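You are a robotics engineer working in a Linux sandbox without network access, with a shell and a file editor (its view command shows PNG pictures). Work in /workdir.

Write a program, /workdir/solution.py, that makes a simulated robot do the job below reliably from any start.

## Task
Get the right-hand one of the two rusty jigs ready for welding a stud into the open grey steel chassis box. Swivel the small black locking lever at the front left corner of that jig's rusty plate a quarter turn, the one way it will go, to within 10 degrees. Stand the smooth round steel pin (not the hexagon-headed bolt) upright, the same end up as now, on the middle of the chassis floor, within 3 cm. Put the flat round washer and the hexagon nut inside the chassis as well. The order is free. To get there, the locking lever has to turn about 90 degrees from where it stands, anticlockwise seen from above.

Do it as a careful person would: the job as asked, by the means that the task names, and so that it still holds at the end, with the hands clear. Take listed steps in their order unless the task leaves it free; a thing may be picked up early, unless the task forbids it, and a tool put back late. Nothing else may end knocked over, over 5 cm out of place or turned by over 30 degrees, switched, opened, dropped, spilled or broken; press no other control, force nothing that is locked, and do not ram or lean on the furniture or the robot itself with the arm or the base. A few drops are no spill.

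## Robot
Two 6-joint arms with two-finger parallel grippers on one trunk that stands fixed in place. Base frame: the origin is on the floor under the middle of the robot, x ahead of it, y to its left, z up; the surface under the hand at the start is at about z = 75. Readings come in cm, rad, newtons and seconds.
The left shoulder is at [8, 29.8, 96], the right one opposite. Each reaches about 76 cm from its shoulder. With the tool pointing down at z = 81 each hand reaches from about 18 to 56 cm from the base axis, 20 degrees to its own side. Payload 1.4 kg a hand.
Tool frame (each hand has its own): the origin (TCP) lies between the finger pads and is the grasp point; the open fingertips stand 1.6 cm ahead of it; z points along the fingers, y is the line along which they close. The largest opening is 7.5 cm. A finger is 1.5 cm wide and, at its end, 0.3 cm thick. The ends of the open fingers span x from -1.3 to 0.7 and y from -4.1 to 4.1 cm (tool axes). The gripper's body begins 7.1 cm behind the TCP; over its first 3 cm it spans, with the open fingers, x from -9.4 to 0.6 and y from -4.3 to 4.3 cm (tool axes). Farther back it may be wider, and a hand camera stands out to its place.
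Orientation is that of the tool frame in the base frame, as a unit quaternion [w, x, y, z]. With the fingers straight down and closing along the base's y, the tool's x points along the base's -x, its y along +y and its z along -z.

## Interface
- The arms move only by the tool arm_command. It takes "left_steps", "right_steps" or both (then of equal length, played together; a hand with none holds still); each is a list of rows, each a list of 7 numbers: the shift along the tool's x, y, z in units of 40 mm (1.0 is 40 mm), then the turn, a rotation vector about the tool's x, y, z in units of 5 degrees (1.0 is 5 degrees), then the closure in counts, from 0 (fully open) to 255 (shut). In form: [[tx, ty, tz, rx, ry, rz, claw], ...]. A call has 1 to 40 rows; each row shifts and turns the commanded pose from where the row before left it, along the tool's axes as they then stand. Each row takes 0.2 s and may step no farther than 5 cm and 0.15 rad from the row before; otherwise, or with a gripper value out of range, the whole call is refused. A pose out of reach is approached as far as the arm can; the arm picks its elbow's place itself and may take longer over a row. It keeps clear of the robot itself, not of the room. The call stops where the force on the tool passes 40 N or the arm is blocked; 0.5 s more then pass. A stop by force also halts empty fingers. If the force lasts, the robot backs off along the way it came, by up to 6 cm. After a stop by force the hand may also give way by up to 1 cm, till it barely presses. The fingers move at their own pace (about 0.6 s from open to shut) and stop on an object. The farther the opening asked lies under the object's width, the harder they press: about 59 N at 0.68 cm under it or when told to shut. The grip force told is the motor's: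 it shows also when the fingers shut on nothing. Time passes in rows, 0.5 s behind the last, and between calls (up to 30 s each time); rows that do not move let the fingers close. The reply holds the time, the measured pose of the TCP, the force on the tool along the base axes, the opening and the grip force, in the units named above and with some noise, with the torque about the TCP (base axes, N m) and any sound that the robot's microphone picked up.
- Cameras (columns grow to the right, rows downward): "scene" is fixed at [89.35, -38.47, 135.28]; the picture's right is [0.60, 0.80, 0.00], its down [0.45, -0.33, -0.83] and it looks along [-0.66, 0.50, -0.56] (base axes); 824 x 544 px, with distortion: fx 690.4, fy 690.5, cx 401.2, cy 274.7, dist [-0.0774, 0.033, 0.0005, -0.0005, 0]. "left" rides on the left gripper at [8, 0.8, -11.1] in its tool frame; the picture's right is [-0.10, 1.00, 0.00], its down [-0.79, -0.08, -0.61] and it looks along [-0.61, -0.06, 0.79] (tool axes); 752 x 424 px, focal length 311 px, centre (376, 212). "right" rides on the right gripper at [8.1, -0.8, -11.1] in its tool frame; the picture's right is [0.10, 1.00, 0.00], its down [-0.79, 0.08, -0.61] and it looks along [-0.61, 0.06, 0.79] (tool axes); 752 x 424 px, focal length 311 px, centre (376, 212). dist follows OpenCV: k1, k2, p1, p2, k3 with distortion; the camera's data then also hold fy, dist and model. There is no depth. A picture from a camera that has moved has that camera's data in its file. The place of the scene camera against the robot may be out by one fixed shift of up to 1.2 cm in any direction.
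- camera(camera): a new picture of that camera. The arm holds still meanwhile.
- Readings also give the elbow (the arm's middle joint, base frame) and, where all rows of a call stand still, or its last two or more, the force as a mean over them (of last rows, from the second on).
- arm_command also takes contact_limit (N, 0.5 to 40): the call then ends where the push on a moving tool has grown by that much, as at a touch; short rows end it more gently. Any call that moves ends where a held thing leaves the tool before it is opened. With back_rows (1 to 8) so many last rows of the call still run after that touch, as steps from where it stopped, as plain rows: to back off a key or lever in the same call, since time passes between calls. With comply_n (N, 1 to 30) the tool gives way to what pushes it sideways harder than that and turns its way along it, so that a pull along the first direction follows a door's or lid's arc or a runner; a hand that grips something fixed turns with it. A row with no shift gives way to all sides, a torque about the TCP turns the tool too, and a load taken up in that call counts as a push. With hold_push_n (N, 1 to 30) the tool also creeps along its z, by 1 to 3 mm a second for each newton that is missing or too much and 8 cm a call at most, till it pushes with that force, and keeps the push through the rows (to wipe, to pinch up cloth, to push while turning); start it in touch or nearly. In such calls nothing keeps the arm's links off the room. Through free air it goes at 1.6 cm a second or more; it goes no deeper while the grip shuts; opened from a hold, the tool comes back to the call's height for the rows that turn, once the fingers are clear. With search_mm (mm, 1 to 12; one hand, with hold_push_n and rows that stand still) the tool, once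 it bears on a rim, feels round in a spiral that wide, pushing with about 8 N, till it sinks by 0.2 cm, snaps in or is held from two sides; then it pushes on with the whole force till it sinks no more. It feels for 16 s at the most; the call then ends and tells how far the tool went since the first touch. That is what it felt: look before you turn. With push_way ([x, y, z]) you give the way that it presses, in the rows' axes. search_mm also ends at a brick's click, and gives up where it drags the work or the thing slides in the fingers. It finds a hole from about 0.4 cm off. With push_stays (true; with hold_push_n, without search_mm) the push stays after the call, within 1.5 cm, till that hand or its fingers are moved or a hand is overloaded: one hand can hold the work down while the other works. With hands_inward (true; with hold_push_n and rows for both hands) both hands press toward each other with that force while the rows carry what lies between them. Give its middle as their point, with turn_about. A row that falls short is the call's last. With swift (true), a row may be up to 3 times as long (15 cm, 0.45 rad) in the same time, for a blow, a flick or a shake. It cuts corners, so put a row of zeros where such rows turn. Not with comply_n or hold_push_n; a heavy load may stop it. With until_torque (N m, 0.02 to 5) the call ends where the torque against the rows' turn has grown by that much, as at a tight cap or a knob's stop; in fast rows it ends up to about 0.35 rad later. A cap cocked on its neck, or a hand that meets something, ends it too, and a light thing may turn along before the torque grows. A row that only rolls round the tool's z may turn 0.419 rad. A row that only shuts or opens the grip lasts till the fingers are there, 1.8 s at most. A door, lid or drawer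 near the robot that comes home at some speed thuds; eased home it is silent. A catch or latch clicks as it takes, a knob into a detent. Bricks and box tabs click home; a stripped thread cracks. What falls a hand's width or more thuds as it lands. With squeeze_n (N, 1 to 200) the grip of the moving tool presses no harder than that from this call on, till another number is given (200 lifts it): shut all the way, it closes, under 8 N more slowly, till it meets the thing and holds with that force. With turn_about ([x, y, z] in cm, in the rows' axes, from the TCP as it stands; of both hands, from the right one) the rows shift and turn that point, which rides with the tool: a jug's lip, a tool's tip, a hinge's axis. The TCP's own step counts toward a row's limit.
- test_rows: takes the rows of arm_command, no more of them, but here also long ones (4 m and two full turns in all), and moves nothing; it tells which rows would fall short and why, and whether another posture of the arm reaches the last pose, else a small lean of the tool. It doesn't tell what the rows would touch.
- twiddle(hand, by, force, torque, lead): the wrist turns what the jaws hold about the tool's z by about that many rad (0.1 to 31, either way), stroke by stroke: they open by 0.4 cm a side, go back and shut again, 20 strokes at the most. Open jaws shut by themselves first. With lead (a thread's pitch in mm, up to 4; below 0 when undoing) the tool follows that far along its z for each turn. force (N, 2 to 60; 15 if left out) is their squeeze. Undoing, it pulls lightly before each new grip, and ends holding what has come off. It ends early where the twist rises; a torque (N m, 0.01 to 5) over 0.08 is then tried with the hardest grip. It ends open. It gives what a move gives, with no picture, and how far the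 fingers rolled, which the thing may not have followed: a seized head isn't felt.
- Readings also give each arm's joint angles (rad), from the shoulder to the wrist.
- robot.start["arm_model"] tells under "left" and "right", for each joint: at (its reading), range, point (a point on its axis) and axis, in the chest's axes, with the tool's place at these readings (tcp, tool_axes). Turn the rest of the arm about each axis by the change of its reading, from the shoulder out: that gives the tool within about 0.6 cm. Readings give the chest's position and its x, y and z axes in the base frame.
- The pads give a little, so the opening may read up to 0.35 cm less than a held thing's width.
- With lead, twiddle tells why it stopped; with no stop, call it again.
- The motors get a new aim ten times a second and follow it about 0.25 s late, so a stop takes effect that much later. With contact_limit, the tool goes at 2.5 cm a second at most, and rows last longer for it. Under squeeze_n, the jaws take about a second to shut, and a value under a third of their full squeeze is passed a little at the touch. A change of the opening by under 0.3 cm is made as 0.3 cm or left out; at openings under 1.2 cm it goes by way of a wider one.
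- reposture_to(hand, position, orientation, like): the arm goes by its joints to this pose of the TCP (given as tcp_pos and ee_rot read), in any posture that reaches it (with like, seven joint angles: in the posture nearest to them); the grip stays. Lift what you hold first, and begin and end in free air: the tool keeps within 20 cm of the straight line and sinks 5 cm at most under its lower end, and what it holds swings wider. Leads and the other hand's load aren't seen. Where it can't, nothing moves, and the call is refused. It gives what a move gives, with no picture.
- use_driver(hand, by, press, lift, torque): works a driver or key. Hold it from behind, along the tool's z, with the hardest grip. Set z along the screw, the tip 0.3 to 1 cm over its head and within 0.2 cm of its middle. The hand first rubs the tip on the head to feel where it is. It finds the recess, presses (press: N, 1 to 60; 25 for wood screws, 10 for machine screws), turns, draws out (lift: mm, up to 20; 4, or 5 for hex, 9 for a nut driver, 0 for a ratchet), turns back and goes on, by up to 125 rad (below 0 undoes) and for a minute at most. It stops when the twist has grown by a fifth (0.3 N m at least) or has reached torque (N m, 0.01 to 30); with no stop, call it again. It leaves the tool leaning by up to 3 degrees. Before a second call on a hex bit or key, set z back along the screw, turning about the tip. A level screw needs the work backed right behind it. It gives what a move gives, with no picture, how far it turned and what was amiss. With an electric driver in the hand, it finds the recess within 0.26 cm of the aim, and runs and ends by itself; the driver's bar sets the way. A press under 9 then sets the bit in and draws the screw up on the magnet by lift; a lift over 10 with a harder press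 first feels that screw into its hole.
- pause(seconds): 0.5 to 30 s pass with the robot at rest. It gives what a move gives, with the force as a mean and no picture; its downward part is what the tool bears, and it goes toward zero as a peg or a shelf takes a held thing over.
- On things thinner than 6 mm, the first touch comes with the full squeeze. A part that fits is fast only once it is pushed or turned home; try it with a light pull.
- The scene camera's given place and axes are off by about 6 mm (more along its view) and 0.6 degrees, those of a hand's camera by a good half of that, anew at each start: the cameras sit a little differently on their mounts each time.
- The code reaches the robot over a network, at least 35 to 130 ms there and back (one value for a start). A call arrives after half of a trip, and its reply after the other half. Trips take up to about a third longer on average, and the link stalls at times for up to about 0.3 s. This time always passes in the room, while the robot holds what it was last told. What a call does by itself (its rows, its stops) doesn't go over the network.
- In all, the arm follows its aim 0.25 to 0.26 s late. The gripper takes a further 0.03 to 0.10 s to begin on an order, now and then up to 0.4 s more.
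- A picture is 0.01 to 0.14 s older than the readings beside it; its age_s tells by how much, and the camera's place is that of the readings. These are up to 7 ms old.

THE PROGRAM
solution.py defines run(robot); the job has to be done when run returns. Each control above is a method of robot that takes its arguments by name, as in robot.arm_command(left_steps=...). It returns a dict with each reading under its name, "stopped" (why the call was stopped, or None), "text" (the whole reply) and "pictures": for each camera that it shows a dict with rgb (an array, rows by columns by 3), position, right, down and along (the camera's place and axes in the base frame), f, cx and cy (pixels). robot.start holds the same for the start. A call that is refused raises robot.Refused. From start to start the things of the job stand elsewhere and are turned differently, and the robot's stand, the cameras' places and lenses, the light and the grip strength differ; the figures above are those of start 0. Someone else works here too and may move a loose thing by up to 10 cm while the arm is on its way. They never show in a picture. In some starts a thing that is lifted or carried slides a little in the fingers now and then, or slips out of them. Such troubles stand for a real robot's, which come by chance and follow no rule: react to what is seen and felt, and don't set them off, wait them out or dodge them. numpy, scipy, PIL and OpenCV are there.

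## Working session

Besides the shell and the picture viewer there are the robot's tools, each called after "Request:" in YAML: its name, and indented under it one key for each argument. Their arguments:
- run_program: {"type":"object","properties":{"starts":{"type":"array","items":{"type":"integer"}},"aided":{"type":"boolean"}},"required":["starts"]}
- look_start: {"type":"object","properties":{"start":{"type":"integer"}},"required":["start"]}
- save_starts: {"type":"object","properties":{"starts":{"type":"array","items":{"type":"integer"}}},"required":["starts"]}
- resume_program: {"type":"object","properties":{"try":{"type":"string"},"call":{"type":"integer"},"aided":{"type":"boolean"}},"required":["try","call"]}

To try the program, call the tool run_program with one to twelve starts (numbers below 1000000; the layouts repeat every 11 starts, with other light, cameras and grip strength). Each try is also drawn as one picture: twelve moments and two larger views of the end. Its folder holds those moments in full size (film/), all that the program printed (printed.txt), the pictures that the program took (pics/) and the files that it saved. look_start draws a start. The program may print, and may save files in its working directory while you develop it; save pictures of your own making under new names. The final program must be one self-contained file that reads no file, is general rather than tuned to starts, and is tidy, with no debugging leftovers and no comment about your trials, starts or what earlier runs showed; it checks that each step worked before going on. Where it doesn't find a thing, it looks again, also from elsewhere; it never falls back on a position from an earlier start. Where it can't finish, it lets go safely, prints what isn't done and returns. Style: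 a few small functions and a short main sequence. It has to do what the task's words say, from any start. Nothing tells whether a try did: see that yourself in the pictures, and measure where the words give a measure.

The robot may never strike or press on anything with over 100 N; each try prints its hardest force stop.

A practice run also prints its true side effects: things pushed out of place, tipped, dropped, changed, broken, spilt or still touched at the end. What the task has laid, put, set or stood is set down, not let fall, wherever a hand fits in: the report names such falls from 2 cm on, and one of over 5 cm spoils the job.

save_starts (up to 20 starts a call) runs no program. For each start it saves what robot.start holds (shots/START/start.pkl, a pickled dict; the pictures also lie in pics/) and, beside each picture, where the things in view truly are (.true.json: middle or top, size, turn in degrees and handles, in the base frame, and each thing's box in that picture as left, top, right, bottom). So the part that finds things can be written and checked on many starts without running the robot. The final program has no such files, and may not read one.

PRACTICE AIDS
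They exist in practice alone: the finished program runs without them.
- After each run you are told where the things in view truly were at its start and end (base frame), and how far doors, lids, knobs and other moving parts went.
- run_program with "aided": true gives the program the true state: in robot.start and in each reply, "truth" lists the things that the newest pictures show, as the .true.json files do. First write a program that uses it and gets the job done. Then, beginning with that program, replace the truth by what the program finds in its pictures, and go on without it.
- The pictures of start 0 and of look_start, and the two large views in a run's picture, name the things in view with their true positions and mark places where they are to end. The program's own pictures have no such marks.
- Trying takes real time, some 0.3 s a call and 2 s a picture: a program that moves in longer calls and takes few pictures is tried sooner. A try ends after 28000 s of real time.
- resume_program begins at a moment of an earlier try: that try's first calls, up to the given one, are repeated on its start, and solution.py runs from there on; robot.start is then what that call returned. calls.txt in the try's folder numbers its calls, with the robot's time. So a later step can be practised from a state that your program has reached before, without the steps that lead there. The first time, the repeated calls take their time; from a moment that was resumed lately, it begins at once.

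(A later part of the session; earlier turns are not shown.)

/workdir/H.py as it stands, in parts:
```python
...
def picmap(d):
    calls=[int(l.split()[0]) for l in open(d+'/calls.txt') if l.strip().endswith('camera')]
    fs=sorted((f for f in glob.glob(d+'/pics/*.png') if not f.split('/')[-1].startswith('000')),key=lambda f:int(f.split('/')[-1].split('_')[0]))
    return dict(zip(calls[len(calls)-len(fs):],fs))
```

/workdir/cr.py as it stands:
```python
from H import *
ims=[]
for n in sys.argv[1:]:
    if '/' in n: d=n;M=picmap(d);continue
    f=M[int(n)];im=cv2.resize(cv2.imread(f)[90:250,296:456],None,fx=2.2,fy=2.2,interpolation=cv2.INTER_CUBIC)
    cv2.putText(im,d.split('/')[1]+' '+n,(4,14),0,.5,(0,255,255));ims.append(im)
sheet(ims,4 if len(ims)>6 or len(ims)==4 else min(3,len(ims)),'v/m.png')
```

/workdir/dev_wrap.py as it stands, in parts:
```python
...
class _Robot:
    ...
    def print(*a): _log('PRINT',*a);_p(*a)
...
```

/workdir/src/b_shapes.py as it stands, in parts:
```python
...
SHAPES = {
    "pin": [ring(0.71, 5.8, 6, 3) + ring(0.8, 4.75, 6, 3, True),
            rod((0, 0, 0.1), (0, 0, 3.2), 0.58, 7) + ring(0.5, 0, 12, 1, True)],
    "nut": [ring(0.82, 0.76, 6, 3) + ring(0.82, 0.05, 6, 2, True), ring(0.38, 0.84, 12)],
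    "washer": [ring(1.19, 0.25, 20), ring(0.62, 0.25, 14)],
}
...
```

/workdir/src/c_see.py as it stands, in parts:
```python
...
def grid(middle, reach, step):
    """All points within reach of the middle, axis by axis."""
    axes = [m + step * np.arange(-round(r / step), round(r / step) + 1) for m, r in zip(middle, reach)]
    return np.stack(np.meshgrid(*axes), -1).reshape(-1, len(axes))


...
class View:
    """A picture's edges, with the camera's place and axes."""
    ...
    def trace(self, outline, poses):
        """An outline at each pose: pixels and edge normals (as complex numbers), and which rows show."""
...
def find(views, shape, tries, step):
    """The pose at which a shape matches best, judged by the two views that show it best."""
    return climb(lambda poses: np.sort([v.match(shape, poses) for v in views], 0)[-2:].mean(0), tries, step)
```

Request:
run_program:
  starts: [1,3,6]
  aided: true

```text
start 1: the program ran to its end; ended at 175 s after 94 calls; force stops 0; side effects: none; picture: runs/006_start1/film.png
truly, at the start (base frame, cm): locking lever middle [34.8, 8.1, 82.6], turned to 0.0 degrees (shut 0.0, open 90.0); stop pin middle [31.2, -4.1, 77.9], turned 66.0 degrees; steel chassis middle [49.5, -6.5, 84.6], turned -90.0 degrees; washer middle [33.5, 27.6, 75.1], turned 77.0 degrees; nut middle [26.0, -12.8, 75.4], turned -55.0 degrees; start box lead middle [26.5, -36.0, 74.4]; left swing clamp rod middle [46.2, 15.0, 87.5], slid to 0.0 (shut 0.0, open 3.0); bolt middle [28.0, -19.3, 75.9], turned -90.0 degrees; right swing clamp arm middle [47.6, -27.4, 90.5], turned to 0.0 degrees (shut 0.0, open 90.0); left swing clamp arm middle [48.5, 15.0, 91.7], turned to 0.0 degrees (shut 0.0, open 90.0); rear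 jig near clamp rod middle [52.9, 47.1, 88.3], slid to 0.0 (shut 0.0, open 2.5); right swing clamp rod middle [51.6, -27.4, 87.3], slid to 0.0 (shut 0.0, open 1.2); foot switch middle [33.6, 49.6, 79.3], turned -90.0 degrees; rear jig near clamp arm middle [52.9, 49.4, 92.7], turned to 0.0 degrees (shut 0.0, open 90.0); air tube offcut middle [44.2, -43.8, 75.3], turned -90.0 degrees; pedal lead middle [25.6, 33.9, 66.1]
truly, at the end (base frame, cm): locking lever middle [34.0, 7.5, 82.6], turned to 76.5 degrees (shut 0.0, open 90.0); stop pin middle [31.2, -4.1, 77.9], turned 66.0 degrees; steel chassis middle [49.5, -6.5, 84.6], turned -90.0 degrees; washer middle [33.0, 26.7, 75.1], turned 77.0 degrees; nut middle [26.0, -12.8, 75.4], turned -55.0 degrees; start box lead middle [26.5, -36.0, 74.4]; bolt middle [28.0, -19.3, 75.9], turned -90.0 degrees; right swing clamp arm middle [47.6, -27.4, 90.5], turned to 0.0 degrees (shut 0.0, open 90.0); left swing clamp rod middle [46.2, 15.0, 87.5], slid to 0.0 (shut 0.0, open 3.0); foot switch middle [33.6, 49.6, 79.3], turned -90.0 degrees; left swing clamp arm middle [48.5, 15.0, 91.7], turned to 0.0 degrees (shut 0.0, open 90.0); right swing clamp rod middle [51.6, -27.4, 87.3], slid to 0.0 (shut 0.0, open 1.2); pedal lead middle [25.6, 33.9, 66.1]; air tube offcut middle [44.2, -43.8, 75.3], turned -90.0 degrees; rear jig near clamp rod middle [52.9, 47.1, 88.3], slid to 0.0 (shut 0.0, open 2.5); rear jig near clamp arm middle [52.9, 49.4, 92.7], turned to 0.0 degrees (shut 0.0, open 90.0)
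truly, parts that move: locking lever turns from 0 (shut) to 90 (open) degrees: 0 at the start, 0 to 76.5 on the way, 76.5 at the end; left swing clamp rod slides from 0 (shut) to 30 (open) mm: 0 at the start, 0 to 0 on the way, 0 at the end; right swing clamp arm turns from 0 (shut) to 90 (open) degrees: 0 at the start, 0 to 0 on the way, 0 at the end; left swing clamp arm turns from 0 (shut) to 90 (open) degrees: 0 at the start, 0 to 0 on the way, 0 at the end; rear jig near clamp rod slides from 0 (shut) to 25 (open) mm: 0 at the start, 0 to 0 on the way, 0 at the end; right swing clamp rod slides from 0 (shut) to 12 (open) mm: 0 at the start, 0 to 0 on the way, 0 at the end; rear jig near clamp arm turns from 0 (shut) to 90 (open) degrees: 0 at the start, 0 to 0 on the way, 0 at the end; red start button slides from 0 (shut) to 4 (open) mm: -0 at the start, -0 to -0 on the way, -0 at the end
the washer is no longer where it was

start 3: the program ran to its end; ended at 340 s after 173 calls; force stops 0; side effects: none; picture: runs/006_start3/film.png
truly, at the start (base frame, cm): locking lever middle [34.8, 8.1, 82.6], turned to 0.0 degrees (shut 0.0, open 90.0); stop pin middle [32.1, -5.0, 77.9], turned 115.0 degrees; steel chassis middle [49.5, -6.5, 84.6], turned -90.0 degrees; washer middle [27.1, 23.1, 75.1], turned -127.0 degrees; nut middle [27.5, 10.7, 75.4], turned 34.0 degrees; start box lead middle [26.5, -36.0, 74.4]; right swing clamp arm middle [47.6, -27.4, 90.5], turned to 0.0 degrees (shut 0.0, open 90.0); right swing clamp rod middle [51.6, -27.4, 87.3], slid to 0.0 (shut 0.0, open 1.2); bolt middle [28.0, -11.8, 75.9], turned -90.0 degrees; air tube offcut middle [44.2, -43.8, 75.3], turned -90.0 degrees; left swing clamp arm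 middle [48.5, 15.0, 91.7], turned to 0.0 degrees (shut 0.0, open 90.0); left swing clamp rod middle [46.2, 15.0, 87.5], slid to 0.0 (shut 0.0, open 3.0); steel strip middle [55.4, -41.7, 75.1], turned -72.0 degrees; red start button middle [51.1, -54.2, 82.8], slid to -0.0 (shut 0.0, open 0.4); start button box middle [50.4, -53.5, 78.9], turned -48.0 degrees; earth lead middle [25.9, -0.9, 67.6]
truly, at the end (base frame, cm): locking lever middle [34.0, 7.4, 82.6], turned to 81.4 degrees (shut 0.0, open 90.0); stop pin middle [32.1, -5.0, 77.9], turned 115.0 degrees; steel chassis middle [49.5, -6.5, 84.6], turned -90.0 degrees; washer middle [26.9, 23.5, 75.1], turned -128.0 degrees; nut middle [27.5, 10.7, 75.4], turned 34.0 degrees; start box lead middle [26.5, -36.0, 74.4]; right swing clamp arm middle [47.6, -27.4, 90.5], turned to 0.0 degrees (shut 0.0, open 90.0); bolt middle [28.0, -11.8, 75.9], turned -90.0 degrees; foot switch middle [33.6, 49.6, 79.3], turned -90.0 degrees; left swing clamp rod middle [46.2, 15.0, 87.5], slid to 0.0 (shut 0.0, open 3.0); left swing clamp arm middle [48.5, 15.0, 91.7], turned to 0.0 degrees (shut 0.0, open 90.0); right swing clamp rod middle [51.6, -27.4, 87.3], slid to 0.0 (shut 0.0, open 1.2); pedal lead middle [25.6, 33.9, 66.1]; air tube offcut middle [44.2, -43.8, 75.3], turned -90.0 degrees; rear jig near clamp arm middle [52.9, 49.4, 92.7], turned to 0.0 degrees (shut 0.0, open 90.0); rear jig near clamp rod middle [52.9, 47.1, 88.3], slid to 0.0 (shut 0.0, open 2.5)
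truly, parts that move: locking lever turns from 0 (shut) to 90 (open) degrees: 0 at the start, 0 to 81.4 on the way, 81.4 at the end; right swing clamp arm turns from 0 (shut) to 90 (open) degrees: 0 at the start, 0 to 0 on the way, 0 at the end; right swing clamp rod slides from 0 (shut) to 12 (open) mm: 0 at the start, 0 to 0 on the way, 0 at the end; left swing clamp arm turns from 0 (shut) to 90 (open) degrees: 0 at the start, 0 to 0 on the way, 0 at the end; left swing clamp rod slides from 0 (shut) to 30 (open) mm: 0 at the start, 0 to 0 on the way, 0 at the end; red start button slides from 0 (shut) to 4 (open) mm: -0 at the start, -0 to -0 on the way, -0 at the end; rear jig near clamp arm turns from 0 (shut) to 90 (open) degrees: 0 at the start, 0 to 0 on the way, 0 at the end; rear jig near clamp rod slides from 0 (shut) to 25 (open) mm: 0 at the start, 0 to 0 on the way, 0 at the end

start 6: the program ran to its end; ended at 192 s after 104 calls; force stops 0; side effects: washer was dropped, not set down; washer was let fall 12 cm into its place; picture: runs/006_start6/film.png
truly, at the start (base frame, cm): locking lever middle [34.8, 13.1, 82.6], turned to 0.0 degrees (shut 0.0, open 90.0); stop pin middle [28.0, 14.7, 77.9], turned 160.0 degrees; steel chassis middle [49.5, -1.5, 84.6], turned -90.0 degrees; washer middle [25.7, 28.7, 75.1], turned 54.0 degrees; nut middle [27.1, 19.8, 75.4], turned 113.0 degrees; right swing clamp arm middle [47.6, -22.4, 90.5], turned to 0.0 degrees (shut 0.0, open 90.0); right swing clamp rod middle [51.6, -22.4, 87.3], slid to 0.0 (shut 0.0, open 1.2); air tube offcut middle [44.2, -38.8, 75.3], turned -90.0 degrees; start box lead middle [26.5, -31.0, 74.4]; steel strip middle [55.4, -36.7, 75.1], turned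 -72.0 degrees; red start button middle [51.1, -49.2, 82.8], slid to -0.0 (shut 0.0, open 0.4); left swing clamp arm middle [48.5, 20.0, 91.7], turned to 0.0 degrees (shut 0.0, open 90.0); left swing clamp rod middle [46.2, 20.0, 87.5], slid to 0.0 (shut 0.0, open 3.0); start button box middle [50.4, -48.5, 78.9], turned -48.0 degrees; bolt middle [28.0, 1.0, 75.9], turned -90.0 degrees; hammer middle [47.8, -72.0, 76.5], turned -105.0 degrees
truly, at the end (base frame, cm): locking lever middle [34.0, 12.4, 82.6], turned to 80.5 degrees (shut 0.0, open 90.0); stop pin middle [28.0, 14.7, 77.9], turned 160.0 degrees; steel chassis middle [49.5, -1.5, 84.6], turned -90.0 degrees; washer middle [26.2, 29.1, 75.1], turned 61.0 degrees; nut middle [27.1, 19.8, 75.4], turned 113.0 degrees; start box lead middle [26.5, -31.0, 74.4]; right swing clamp arm middle [47.6, -22.4, 90.5], turned to 0.0 degrees (shut 0.0, open 90.0); left swing clamp rod middle [46.2, 20.0, 87.5], slid to 0.0 (shut 0.0, open 3.0); left swing clamp arm middle [48.5, 20.0, 91.7], turned to 0.0 degrees (shut 0.0, open 90.0); foot switch middle [33.6, 54.6, 79.3], turned -90.0 degrees; right swing clamp rod middle [51.6, -22.4, 87.3], slid to 0.0 (shut 0.0, open 1.2); pedal lead middle [25.6, 38.9, 66.1]; air tube offcut middle [44.2, -38.8, 75.3], turned -90.0 degrees; bolt middle [28.0, 1.0, 75.9], turned -90.0 degrees; red start button middle [51.1, -49.2, 82.8], slid to -0.0 (shut 0.0, open 0.4); rear jig near clamp rod middle [52.9, 52.1, 88.3], slid to 0.0 (shut 0.0, open 2.5)
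truly, parts that move: locking lever turns from 0 (shut) to 90 (open) degrees: 0 at the start, 0 to 80.5 on the way, 80.5 at the end; right swing clamp arm turns from 0 (shut) to 90 (open) degrees: 0 at the start, 0 to 0 on the way, 0 at the end; right swing clamp rod slides from 0 (shut) to 12 (open) mm: 0 at the start, 0 to 0 on the way, 0 at the end; red start button slides from 0 (shut) to 4 (open) mm: -0 at the start, -0 to -0 on the way, -0 at the end; left swing clamp arm turns from 0 (shut) to 90 (open) degrees: 0 at the start, 0 to 0 on the way, 0 at the end; left swing clamp rod slides from 0 (shut) to 30 (open) mm: 0 at the start, 0 to 0 on the way, 0 at the end; rear jig near clamp rod slides from 0 (shut) to 25 (open) mm: 0 at the start, 0 to 0 on the way, 0 at the end; rear jig near clamp arm turns from 0 (shut) to 90 (open) degrees: 0 at the start, 0 to 0 on the way, 0 at the end
the left arm was stopped: stopped in row 13 (left hand): the held thing left the tool; the commanded pose is now the measured one
```

```bash
cd /workdir; for n in 1 6; do echo START $n; grep -v -e steer -e "TRUTH [^w]" -e align runs/006_start$n/log.txt | sed "s/'size.*'yaw'/yaw/" | cut -c1-130; done; tail -22 runs/006_start1/log.txt; grep -e "TRUTH w" -e == -e "grip 0" -e real runs/006_start3/log.txt | sed "s/'size.*'yaw'/yaw/"
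```

```text
START 1
  0 find FINGERS [-0.43 -0.05  0.01  0.  ] 0.65 
  0 find FINGERS [-0.26 -0.03  0.37  0.  ] 0.76 
  6 TRUTH washer {'centre': [33.5, 27.6, 75.1], yaw: 77.0, 'tilt': 0, 'foot_top_z': [75.0, 75.3]}
  6 look left tcp [21.3  10.42 99.88] shift [ 0.54  1.18 -0.11] twist [-3.44  1.8   0.59]
  7 ===== 0.1 10
  7 stance left washer [33.5  27.6  75.    1.34] -1.19 [89.99  5.  ]
 10 look left tcp [33.68 27.47 87.58] shift [ 0.54  1.18 -0.11] twist [-2.91 -0.76  0.9 ]
 10 find washer [34.15 28.6  75.08  1.32] 0.99 
 12 look left tcp [34.23 28.61 79.79] shift [ 0.54  1.18 -0.11] twist [-2.87 -0.52  1.08]
 12 find washer [34.07 28.9  74.94  1.55] 0.8 
 18 sink True
 19 look left tcp [34.14 28.87 76.81] shift [ 0.54  1.18 -0.11] twist [-3.2  -0.41  0.81]
 19 find washer [34.01 28.64 75.2   1.94] 0.61 
 26   press [33.94 28.62 76.79] [-3.8  0.3  6.9]
 26 sink True
 27 look left tcp [33.94 28.62 76.79] shift [ 0.54  1.18 -0.11] twist [-2.76 -0.31  0.99]
 27 find washer [34.05 28.64 75.18  1.51] 0.62 
 28 grip 0.0 -> 2.27 10.7 [34.06 28.63 76.79]
 30 TRUTH washer {'centre': [33.4, 27.6, 97.9], yaw: 76.0, 'tilt': 1, 'foot_top_z': [97.8, 98.1]}
 34 TRUTH washer {'centre': [32.7, 26.7, 92.8], yaw: 77.0, 'tilt': 1, 'foot_top_z': [92.7, 93.0]}
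 42   press [33.52 27.51 76.83] [0.6 0.4 4.7]
 43   press [33.53 27.51 76.8 ] [-0.9  0.1  7.3]
 43 sink True
 45 grip 3.0 -> 2.96 0.0 [33.54 27.51 76.84]
 46 grip 4.4 -> 4.36 0.1 [32.93 27.57 76.85]
 47 ===== -0.2 10
 47 stance left washer [33.5  27.6  75.    1.34] -1.18 [89.99  0.  ]
 50 TRUTH washer {'centre': [33.0, 26.7, 75.1], yaw: 77.0, 'tilt': 0, 'foot_top_z': [75.0, 75.3]}
 50 look left tcp [33.55 27.42 87.7 ] shift [ 0.54  1.18 -0.11] twist [-3.32 -0.51  0.51]
 50 find washer [33.55 27.78 75.09  1.68] 0.99 
 52 look left tcp [33.64 27.48 79.58] shift [ 0.54  1.18 -0.11] twist [-2.72 -0.24  0.7 ]
 52 find washer [33.56 27.94 74.98  1.63] 0.62 
 58 sink True
 59 look left tcp [33.52 27.68 76.78] shift [ 0.54  1.18 -0.11] twist [-2.97 -0.34  0.4 ]
 59 find washer [33.47 27.64 75.18  1.87] 0.47 
 59 PRINT the washer is no longer where it was
 62 look left tcp [35.55  7.23 90.38] shift [ 0.2   1.09 -0.43] twist [-3.41  2.74  1.19]
 62 find HANDLE [34.8  7.3 80.   1.6] 0.64 
 63 grip 5.0 -> 4.97 0.1 [35.52  7.36 90.22]
 73 sink False
 94 real 166.89
START 6
  0 find FINGERS [-0.15 -0.05  0.69  0.  ] 0.75 
  0 find FINGERS [-0.25 -0.08 -0.16  0.  ] 0.81 
  6 TRUTH washer {'centre': [25.7, 28.7, 75.1], yaw: 54.0, 'tilt': 0, 'foot_top_z': [75.0, 75.3]}
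  6 look left tcp [20.78  8.7  99.65] shift [ 0.08 -0.64 -0.35] twist [-0.74 -3.61  1.02]
  7 ===== 0.1 10
  7 stance left washer [25.7  28.7  75.    0.94] -0.73 [-53.8   0. ]
 10 look left tcp [25.95 28.96 87.96] shift [ 0.25 -0.11 -0.01] twist [-2.9  -0.47  1.07]
 10 find washer [25.79 28.57 74.61  1.32] 1.02 
 12 look left tcp [25.87 28.6  79.25] shift [ 0.25 -0.11 -0.01] twist [-3.21 -0.36  1.3 ]
 12 find washer [25.68 28.72 75.07  1.08] 0.9 
 21   press [25.79 28.65 76.46] [ 0.3 -2.1  6.3]
 21 sink True
 22 look left tcp [25.79 28.65 76.46] shift [ 0.25 -0.11 -0.01] twist [-3.09 -0.22  1.32]
 22 find washer [25.73 28.62 74.86  1.54] 0.85 
 23 grip 0.0 -> 2.28 11.7 [25.89 28.66 76.44]
 25 TRUTH washer {'centre': [25.8, 28.8, 98.2], yaw: 51.0, 'tilt': 0, 'foot_top_z': [98.1, 98.3]}
 29 TRUTH washer {'centre': [25.6, 29.0, 93.1], yaw: 51.0, 'tilt': 0, 'foot_top_z': [92.9, 93.2]}
 39 sink True
 41 grip 3.0 -> 2.97 0.0 [25.77 28.7  76.42]
 42 grip 4.4 -> 4.35 0.0 [25.29 28.36 76.54]
 43 ===== -0.2 10
 43 stance left washer [25.7  28.7  75.    0.94] -0.71 [-53.8   0. ]
 46 TRUTH washer {'centre': [25.7, 28.8, 75.1], yaw: 51.0, 'tilt': 0, 'foot_top_z': [75.0, 75.3]}
 46 look left tcp [25.66 28.86 87.66] shift [ 0.2  -0.11 -0.03] twist [-2.92 -0.4   1.14]
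 46 find washer [25.82 28.68 74.69  0.67] 1.02 
 48 look left tcp [25.6  28.92 79.28] shift [ 0.2  -0.11 -0.03] twist [-2.92 -0.45  1.14]
 48 find washer [25.66 28.76 75.13  0.5 ] 0.9 
 57   press [25.42 28.96 76.42] [-2.5  0.3  7.6]
 57 sink True
 58 look left tcp [25.42 28.96 76.42] shift [ 0.2  -0.11 -0.03] twist [-3.25 -0.31  1.2 ]
 58 find washer [25.73 28.65 74.82  0.57] 0.87 
 64 sink True
 65 look left tcp [25.66 28.81 76.44] shift [ 0.2  -0.11 -0.03] twist [-3.05 -0.37  1.23]
 65 find washer [25.72 28.69 74.84  0.56] 0.89 
 66 grip 0.0 -> 2.28 12.1 [25.76 28.8  76.43]
 68 TRUTH washer {'centre': [25.6, 29.0, 98.2], yaw: 51.0, 'tilt': 1, 'foot_top_z': [98.1, 98.4]}
 70 STOPPED stopped in row 13 (left hand): the held thing left the tool; the commanded pose is now the measured one
 70 TEXT heard: thud
 70 PRINT the left arm was stopped: stopped in row 13 (left hand): the held thing left the tool; the commanded pose is now the mea
 73 TRUTH washer {'centre': [26.2, 29.1, 75.1], yaw: 61.0, 'tilt': 0, 'foot_top_z': [75.0, 75.3]}
 73 look left tcp [35.55 12.27 90.7 ] shift [ 0.1  -0.32  0.15] twist [-1.16 -3.06  0.98]
 73 find HANDLE [34.8  12.3  80.    1.61] 0.69 
 74 grip 5.0 -> 5.1 0.0 [35.57 12.32 90.52]
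 83 sink False
104 real 186.73
 73   steer [36.17  7.49 83.13] off [ 0.06 -0.15 -0.04] [-0.4  0.   0. ] F [ 2.7 -1.6  1.8]
 73 sink False
 74   steer [36.17  7.49 83.16] off [ 0.02  0.01 -0.08] [ 0.   0.1 -0.1] F [ 0.6 -2.6  0.1]
 75   steer [35.84  7.58 83.16] off [-0.06 -0.07 -0.26] [ 0.   0.3 -0. ] F [ 4.5 -4.5 -1. ]
 76   steer [35.51  7.63 83.16] off [ 0.14 -0.04  0.08] [-0.2 -0.3  0.2] F [ 4.  -2.5 -0.9]
 77   steer [35.17  7.63 83.16] off [ 0.43 -0.08  0.11] [-0.4 -0.8  0.2] F [ 4.3 -2.7 -1.1]
 78   steer [34.83  7.6  83.16] off [ 0.7  -0.1   0.16] [-0.3 -1.6  0.2] F [ 5.1 -2.1 -2.2]
 79   steer [34.49  7.53 83.16] off [ 0.86 -0.08  0.18] [-0.2 -1.8  0.4] F [ 6.5 -0.8 -3.1]
 80   steer [34.17  7.42 83.16] off [ 0.71 -0.01  0.2 ] [ 0.3 -1.7  0.5] F [ 7.4 -0.4 -0.9]
 81   steer [33.87  7.27 83.16] off [0.37 0.03 0.31] [ 0.3 -1.2 -0. ] F [ 6.9 -0.5 -0.6]
 82   steer [33.58  7.08 83.16] off [0.28 0.1  0.23] [ 0.3 -0.7  0.3] F [6.  1.6 1.2]
 83   steer [33.32  6.87 83.16] off [0.14 0.1  0.22] [ 0.4 -0.2 -0.2] F [7.7 0.  2.4]
 84   steer [33.09  6.62 83.16] off [ 0.11  0.02 -0.08] [-0.4 -0.7 -0.2] F [3.9 1.9 2.2]
 85   steer [32.88  6.35 83.16] off [ 0.38  0.4  -0.13] [ 1.4 -1.6  1.3] F [ 1.6  4.2 -0.2]
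 86   steer [32.72  6.05 83.16] off [ 0.48  0.61 -0.08] [ 1.6 -1.3  0. ] F [ 0.5  5.9 -0.3]
 87   steer [32.58  5.74 83.16] off [ 0.17  0.52 -0.1 ] [ 1.6 -0.1 -0.2] F [ 1.1  6.4 -1.9]
 88   steer [32.49  5.41 83.16] off [-0.01  0.41 -0.06] [ 1.2  0.  -0.3] F [4.  3.7 0.6]
 89   steer [32.44  5.07 83.16] off [-0.21  0.26 -0.02] [0.1 0.5 0.2] F [-0.5  7.5  0.8]
 90   steer [32.43  4.97 83.16] off [-0.14  0.44 -0.1 ] [ 1.8 -0.7  0.9] F [0.8 5.3 2. ]
 91   steer [32.66  5.93 83.16] off [-0.02 -0.27 -0.21] [-0.6  0.5 -0.3] F [ 1.5 -3.   0.7]
 92   steer [32.66  5.93 83.16] off [-0.09  0.1   0.01] [-0.1  0.4 -0.2] F [ 0.2 -0.5 -1.9]
 94 real 166.89
  6 TRUTH washer {'centre': [27.1, 23.1, 75.1], yaw: -127.0, 'tilt': 0, 'foot_top_z': [75.0, 75.3]}
  7 ===== 0.1 10
 20 grip 0.0 -> 2.34 6.6 [27.23 23.06 76.57]
 22 TRUTH washer {'centre': [27.0, 23.3, 98.2], yaw: -128.0, 'tilt': 0, 'foot_top_z': [98.1, 98.4]}
 26 TRUTH washer {'centre': [26.8, 23.3, 93.2], yaw: -128.0, 'tilt': 1, 'foot_top_z': [93.0, 93.3]}
 39 ===== -0.2 10
 42 TRUTH washer {'centre': [27.0, 23.3, 75.1], yaw: -128.0, 'tilt': 0, 'foot_top_z': [75.0, 75.3]}
 53 grip 0.0 -> 2.32 14.0 [27.06 23.43 76.55]
 55 TRUTH washer {'centre': [27.1, 23.5, 98.1], yaw: -127.0, 'tilt': 1, 'foot_top_z': [98.0, 98.3]}
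 59 TRUTH washer {'centre': [27.1, 23.2, 93.0], yaw: -128.0, 'tilt': 1, 'foot_top_z': [92.9, 93.2]}
 72 ===== -0.2 30
 75 TRUTH washer {'centre': [27.1, 23.3, 75.1], yaw: -128.0, 'tilt': 0, 'foot_top_z': [75.0, 75.3]}
 85 grip 0.0 -> 2.3 26.5 [27.01 23.38 76.64]
 87 TRUTH washer {'centre': [27.1, 23.4, 98.0], yaw: -127.0, 'tilt': 1, 'foot_top_z': [97.9, 98.2]}
 91 TRUTH washer {'centre': [27.0, 23.3, 93.0], yaw: -127.0, 'tilt': 1, 'foot_top_z': [92.8, 93.1]}
103 ===== 0.1 30
106 TRUTH washer {'centre': [27.4, 23.2, 75.1], yaw: -128.0, 'tilt': 0, 'foot_top_z': [75.0, 75.3]}
118 grip 0.0 -> 2.3 27.1 [27.6  23.08 76.58]
120 TRUTH washer {'centre': [27.2, 23.3, 98.1], yaw: -128.0, 'tilt': 1, 'foot_top_z': [98.0, 98.3]}
124 TRUTH washer {'centre': [26.8, 23.3, 93.0], yaw: -128.0, 'tilt': 1, 'foot_top_z': [92.8, 93.1]}
140 TRUTH washer {'centre': [26.9, 23.5, 75.1], yaw: -128.0, 'tilt': 0, 'foot_top_z': [75.0, 75.3]}
173 real 330.96
```

```bash
cd /workdir && python3 cr.py runs/006_start6 22 25 29 65 68 runs/006_start1 27 30 34 59 runs/006_start3 55 59 124; sed -n 64,71p runs/006_start6/calls.txt
```

```text
64 122.6 s arm_command
65 122.7 s camera
66 125.5 s arm_command
67 130.1 s arm_command
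68 130.2 s camera
69 137.2 s arm_command
70 140.7 s arm_command
71 142.7 s arm_command
```

View /workdir/v/m.png

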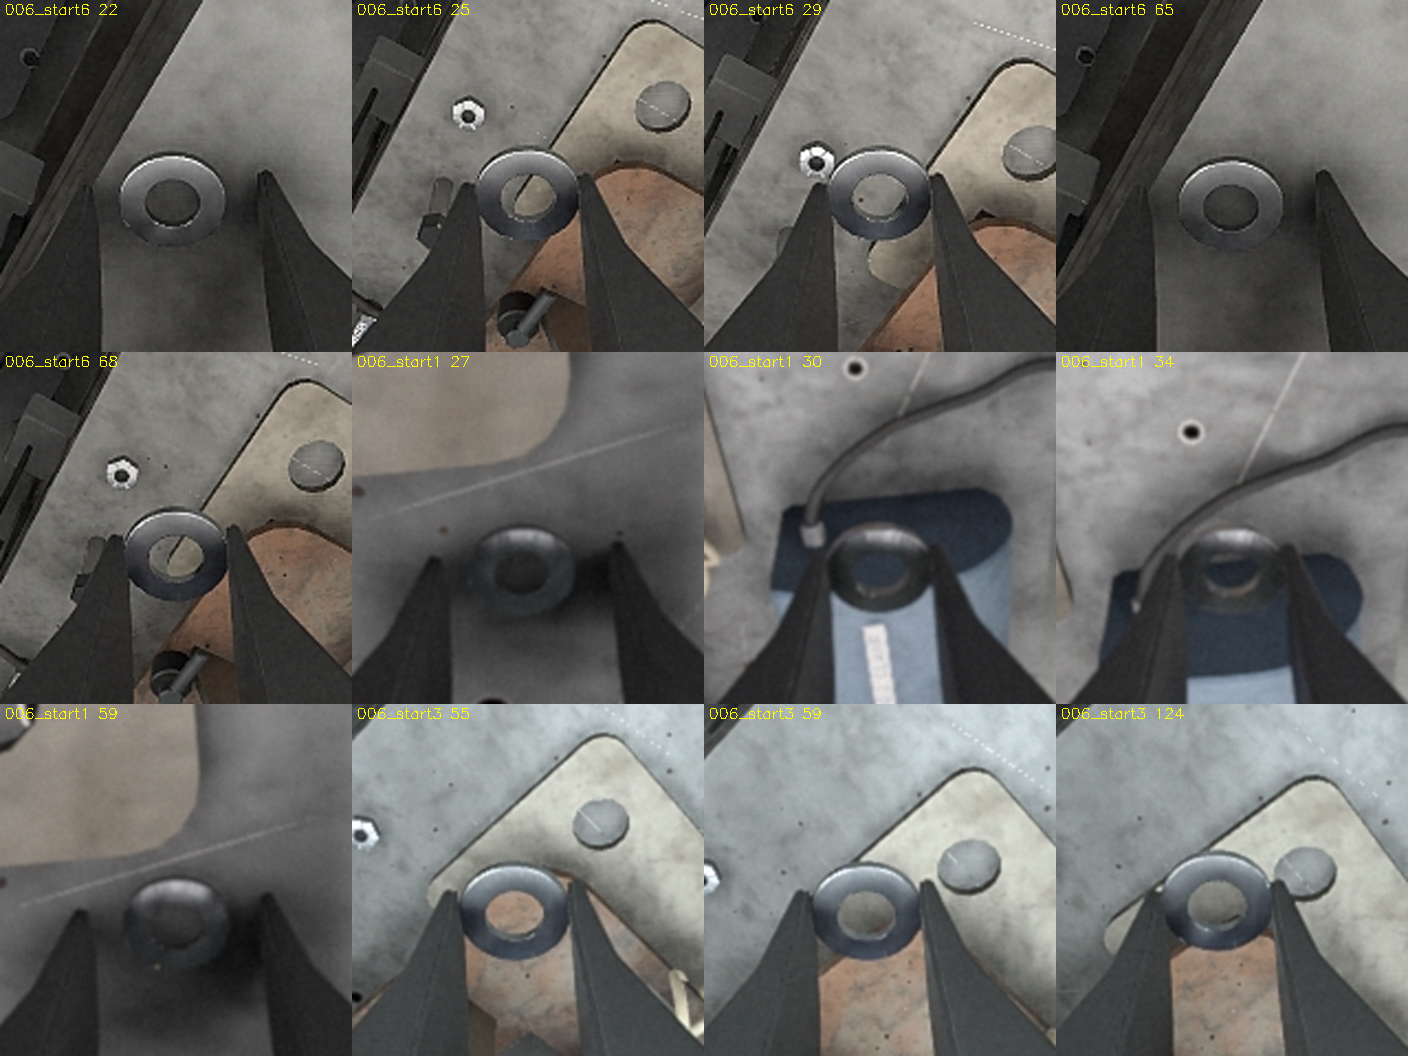

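```bash
cd /workdir && cat > solution.py <<'E'
def run(robot):
    print(list(robot.start))
    for i in range(14):
        r=robot.arm_command(left_steps=[[0,0,.45*(1 if i%2==0 else -1),0,0,0,255]]*7)
        c=robot.camera(camera='left');w=[t for t in c['truth'] if t['name']=='washer']
        print(r['time'],r['left_tcp_pos'],r['left_opening'],r['left_finger_force'],w and (w[0]['centre'],w[0]['tilt']),r['stopped'])
        if r['stopped']: print(r['text']);break
E
```

```text
(no output)
```

Request:
resume_program:
  try: "006_start6"
  call: 68
  aided: true

```text
start 6: the program ran to its end; ended at 140 s after 10 calls; force stops 0; side effects: washer was dropped, not set down; washer was let fall 17 cm into its place; picture: runs/007_start6/film.png
truly, at the start (base frame, cm): locking lever middle [34.8, 13.1, 82.6], turned to 0.0 degrees (shut 0.0, open 90.0); stop pin middle [28.0, 14.7, 77.9], turned 160.0 degrees; steel chassis middle [49.5, -1.5, 84.6], turned -90.0 degrees; washer middle [25.7, 28.7, 75.1], turned 54.0 degrees; nut middle [27.1, 19.8, 75.4], turned 113.0 degrees; right swing clamp arm middle [47.6, -22.4, 90.5], turned to 0.0 degrees (shut 0.0, open 90.0); right swing clamp rod middle [51.6, -22.4, 87.3], slid to 0.0 (shut 0.0, open 1.2); air tube offcut middle [44.2, -38.8, 75.3], turned -90.0 degrees; start box lead middle [26.5, -31.0, 74.4]; steel strip middle [55.4, -36.7, 75.1], turned -72.0 degrees; red start button middle [51.1, -49.2, 82.8], slid to -0.0 (shut 0.0, open 0.4); left swing clamp arm middle [48.5, 20.0, 91.7], turned to 0.0 degrees (shut 0.0, open 90.0); left swing clamp rod middle [46.2, 20.0, 87.5], slid to 0.0 (shut 0.0, open 3.0); start button box middle [50.4, -48.5, 78.9], turned -48.0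 degrees; bolt middle [28.0, 1.0, 75.9], turned -90.0 degrees; hammer middle [47.8, -72.0, 76.5], turned -105.0 degrees
truly, at the end (base frame, cm): locking lever middle [34.8, 13.1, 82.6], turned to 0.0 degrees (shut 0.0, open 90.0); stop pin middle [28.0, 14.7, 77.9], turned 160.0 degrees; steel chassis middle [49.5, -1.5, 84.6], turned -90.0 degrees; washer middle [25.6, 28.7, 75.1], turned 50.0 degrees; nut middle [27.1, 19.8, 75.4], turned 113.0 degrees; left swing clamp rod middle [46.2, 20.0, 87.5], slid to 0.0 (shut 0.0, open 3.0); left swing clamp arm middle [48.5, 20.0, 91.7], turned to 0.0 degrees (shut 0.0, open 90.0); pedal lead middle [25.6, 38.9, 66.1]; start box lead middle [26.5, -31.0, 74.4]; foot switch middle [33.6, 54.6, 79.3], turned -90.0 degrees; right swing clamp arm middle [47.6, -22.4, 90.5], turned to 0.0 degrees (shut 0.0, open 90.0); bolt middle [28.0, 1.0, 75.9], turned -90.0 degrees; earth lead middle [25.9, 4.1, 67.6]; right swing clamp rod middle [51.6, -22.4, 87.3], slid to 0.0 (shut 0.0, open 1.2); air tube offcut middle [44.2, -38.8, 75.3], turned -90.0 degrees; rear jig near clamp rod middle [52.9, 52.1, 88.3], slid to 0.0 (shut 0.0, open 2.5)
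truly, parts that move: locking lever turns from 0 (shut) to 90 (open) degrees: 0 at the start, 0 to 0 on the way, 0 at the end; right swing clamp arm turns from 0 (shut) to 90 (open) degrees: 0 at the start, 0 to 0 on the way, 0 at the end; right swing clamp rod slides from 0 (shut) to 12 (open) mm: 0 at the start, 0 to 0 on the way, 0 at the end; red start button slides from 0 (shut) to 4 (open) mm: -0 at the start, -0 to -0 on the way, -0 at the end; left swing clamp arm turns from 0 (shut) to 90 (open) degrees: 0 at the start, 0 to 0 on the way, 0 at the end; left swing clamp rod slides from 0 (shut) to 30 (open) mm: 0 at the start, 0 to 0 on the way, 0 at the end; rear jig near clamp rod slides from 0 (shut) to 25 (open) mm: 0 at the start, 0 to 0 on the way, 0 at the end; rear jig near clamp arm turns from 0 (shut) to 90 (open) degrees: 0 at the start, 0 to 0 on the way, 0 at the end
['stopped', 'text', 'time', 'left_tcp_pos', 'left_ee_rot', 'left_ft_force', 'left_wrist_torque', 'left_opening', 'left_finger_force', 'left_joint angles', 'left_elbow', 'right_tcp_pos', 'right_ee_rot', 'right_ft_force', 'right_wrist_torque', 'right_opening', 'right_finger_force', 'right_joint angles', 'right_elbow', 'chest position', 'chest axes', 'taken', 'truth', 'pictures', 'arm_model']
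132.2 [25.16, 28.68, 87.69] 2.28 12.0 ([25.4, 28.7, 86.4], 1) None
134.3 [25.56, 28.83, 99.86] 2.28 12.4 ([25.8, 28.7, 98.5], 0) None
136.3 [25.09, 28.75, 87.78] 2.28 12.1 ([25.3, 28.8, 86.4], 1) None
138.3 [25.46, 28.83, 99.78] 2.28 12.5 ([25.7, 28.7, 98.4], 0) None
140.2 [25.32, 28.72, 89.75] 1.47 0.0 ([25.6, 28.7, 75.1], 0) stopped in row 6 (left hand): the held thing left the tool; the commanded pose is now the measured one
time: 140.2
left_tcp_pos: [25.32, 28.72, 89.75]
left_ee_rot: [-0.011, 0.444, 0.896, -0.022]
left_ft_force: [-2.7, 1.3, 1.3]
left_wrist_torque: [-0.01, 0.03, -0.06]
left_opening: 1.47
left_finger_force: 0.0
left_joint angles: [0.187, -0.093, 0.0, 2.25, 1.018, 1.534, -0.733]
left_elbow: [5.6, 30.08, 122.29]
right_tcp_pos: [20.02, -30.04, 100.06]
right_ee_rot: [0.002, 0.001, 1.0, 0.001]
right_ft_force: [1.2, -0.1, 0.0]
right_wrist_torque: [-0.01, -0.04, 0.01]
right_opening: 7.5
right_finger_force: 0.2
right_joint angles: [-0.003, -0.335, 0.0, 2.019, 1.454, 1.569, -0.002]
right_elbow: [-0.71, -30.01, 120.91]
left joints allow a turn about the tool's z of: [1.222, -3.142]
chest position: [-0.0, 0.01, 95.99]
chest axes: [[1.0, 0.0, 0.0], [0.0, 1.0, 0.0], [0.0, 0.0, 1.0]]
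heard: thud
stopped in row 6 (left hand): the held thing left the tool; the commanded pose is now the measured one
```

```bash
cd /workdir && cat >> H.py <<'E'
import json
def loadpic(f):
    c=json.load(open(f[:-4]+'.json'));c['rgb']=cv2.imread(f)[...,::-1].copy();return c
E
cat runs/007_start6/pics/$(ls runs/007_start6/pics | grep json | tail -1); cat > t17.py <<'E'
from H import *
def meas(f):
    v=View(loadpic(f));v.place=np.array([8,.8,-11.1]);v.axes=Rotation.from_matrix(np.c_[[-.1,1,0],[-.79,-.08,-.61],[-.61,-.06,.79]]).as_matrix()
    F=np.diag([-1,1,-1.]);v.place=F@v.place;v.axes=F@v.axes
    p,s=find([v],SHAPES['washer'],grid((0,0,-1.6,0),(1,1,1,0),.1),(.1,.1,.1,0));u=v.trace(SHAPES['washer'][0],p[None])[0].mean()
    return '%.2f %.2f'%(u.real,u.imag),p[:3],round(s,2)
for d,cs in (('runs/006_start6',(22,25,29,65,68)),('runs/006_start3',(19,22,26,52,55,59,84,87,91,117,120,124)),('runs/005_start0',(103,))):
    M=picmap(d)
    for c in cs: print(d,c,*meas(M[c]))
for f in sorted(glob.glob('runs/007_start6/pics/*left.png'))[-6:-1]: print(f,*meas(f))
E
python3 t17.py
```

```text
{"position": [21.42, 35.95, 100.81], "right": [0.8496, 0.525, -0.0512], "down": [0.4415, -0.6547, 0.6136], "along": [0.2886, -0.544, -0.7879], "f": 310.9, "cx": 376.0, "cy": 212.0, "age_s": 0.033}runs/006_start6 22 373.65 181.31 [ 0.15 -0.1  -2.17] 0.84
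runs/006_start6 25 375.40 178.36 [ 0.19 -0.01 -2.49] 0.62
runs/006_start6 29 375.53 179.00 [ 0.18 -0.01 -2.41] 0.65
runs/006_start6 65 374.93 183.36 [ 0.27 -0.05 -2.15] 0.87
runs/006_start6 68 375.56 182.78 [ 0.31 -0.02 -2.27] 0.69
runs/006_start3 19 368.31 180.78 [-0.41 -0.28 -1.35] 0.62
runs/006_start3 22 368.83 180.58 [-0.29 -0.28 -1.55] 0.75
runs/006_start3 26 368.70 181.07 [-0.34 -0.27 -1.43] 0.65
runs/006_start3 52 367.57 185.30 [-0.1  -0.36 -1.45] 0.79
runs/006_start3 55 369.45 185.15 [-0.09 -0.27 -1.47] 0.76
runs/006_start3 59 369.56 185.42 [-0.13 -0.26 -1.38] 0.7
runs/006_start3 84 367.97 187.37 [ 0.06 -0.36 -1.52] 0.74
runs/006_start3 87 369.58 187.31 [-0.02 -0.27 -1.39] 0.77
runs/006_start3 91 369.49 187.61 [ 0.01 -0.28 -1.41] 0.74
runs/006_start3 117 367.55 180.55 [-0.34 -0.33 -1.49] 0.71
runs/006_start3 120 368.68 180.44 [-0.32 -0.28 -1.52] 0.78
runs/006_start3 124 368.71 180.75 [-0.35 -0.27 -1.45] 0.7
runs/005_start0 103 375.60 179.36 [-0.36  0.05 -1.5 ] 0.53
runs/007_start6/pics/088_left.png 375.59 182.84 [ 0.32 -0.02 -2.27] 0.7
runs/007_start6/pics/090_left.png 375.54 183.07 [ 0.3  -0.02 -2.23] 0.81
runs/007_start6/pics/092_left.png 375.49 182.81 [ 0.28 -0.02 -2.21] 0.72
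runs/007_start6/pics/094_left.png 375.62 183.13 [ 0.3  -0.02 -2.22] 0.81
runs/007_start6/pics/097_left.png 375.52 182.89 [ 0.26 -0.02 -2.19] 0.7
```

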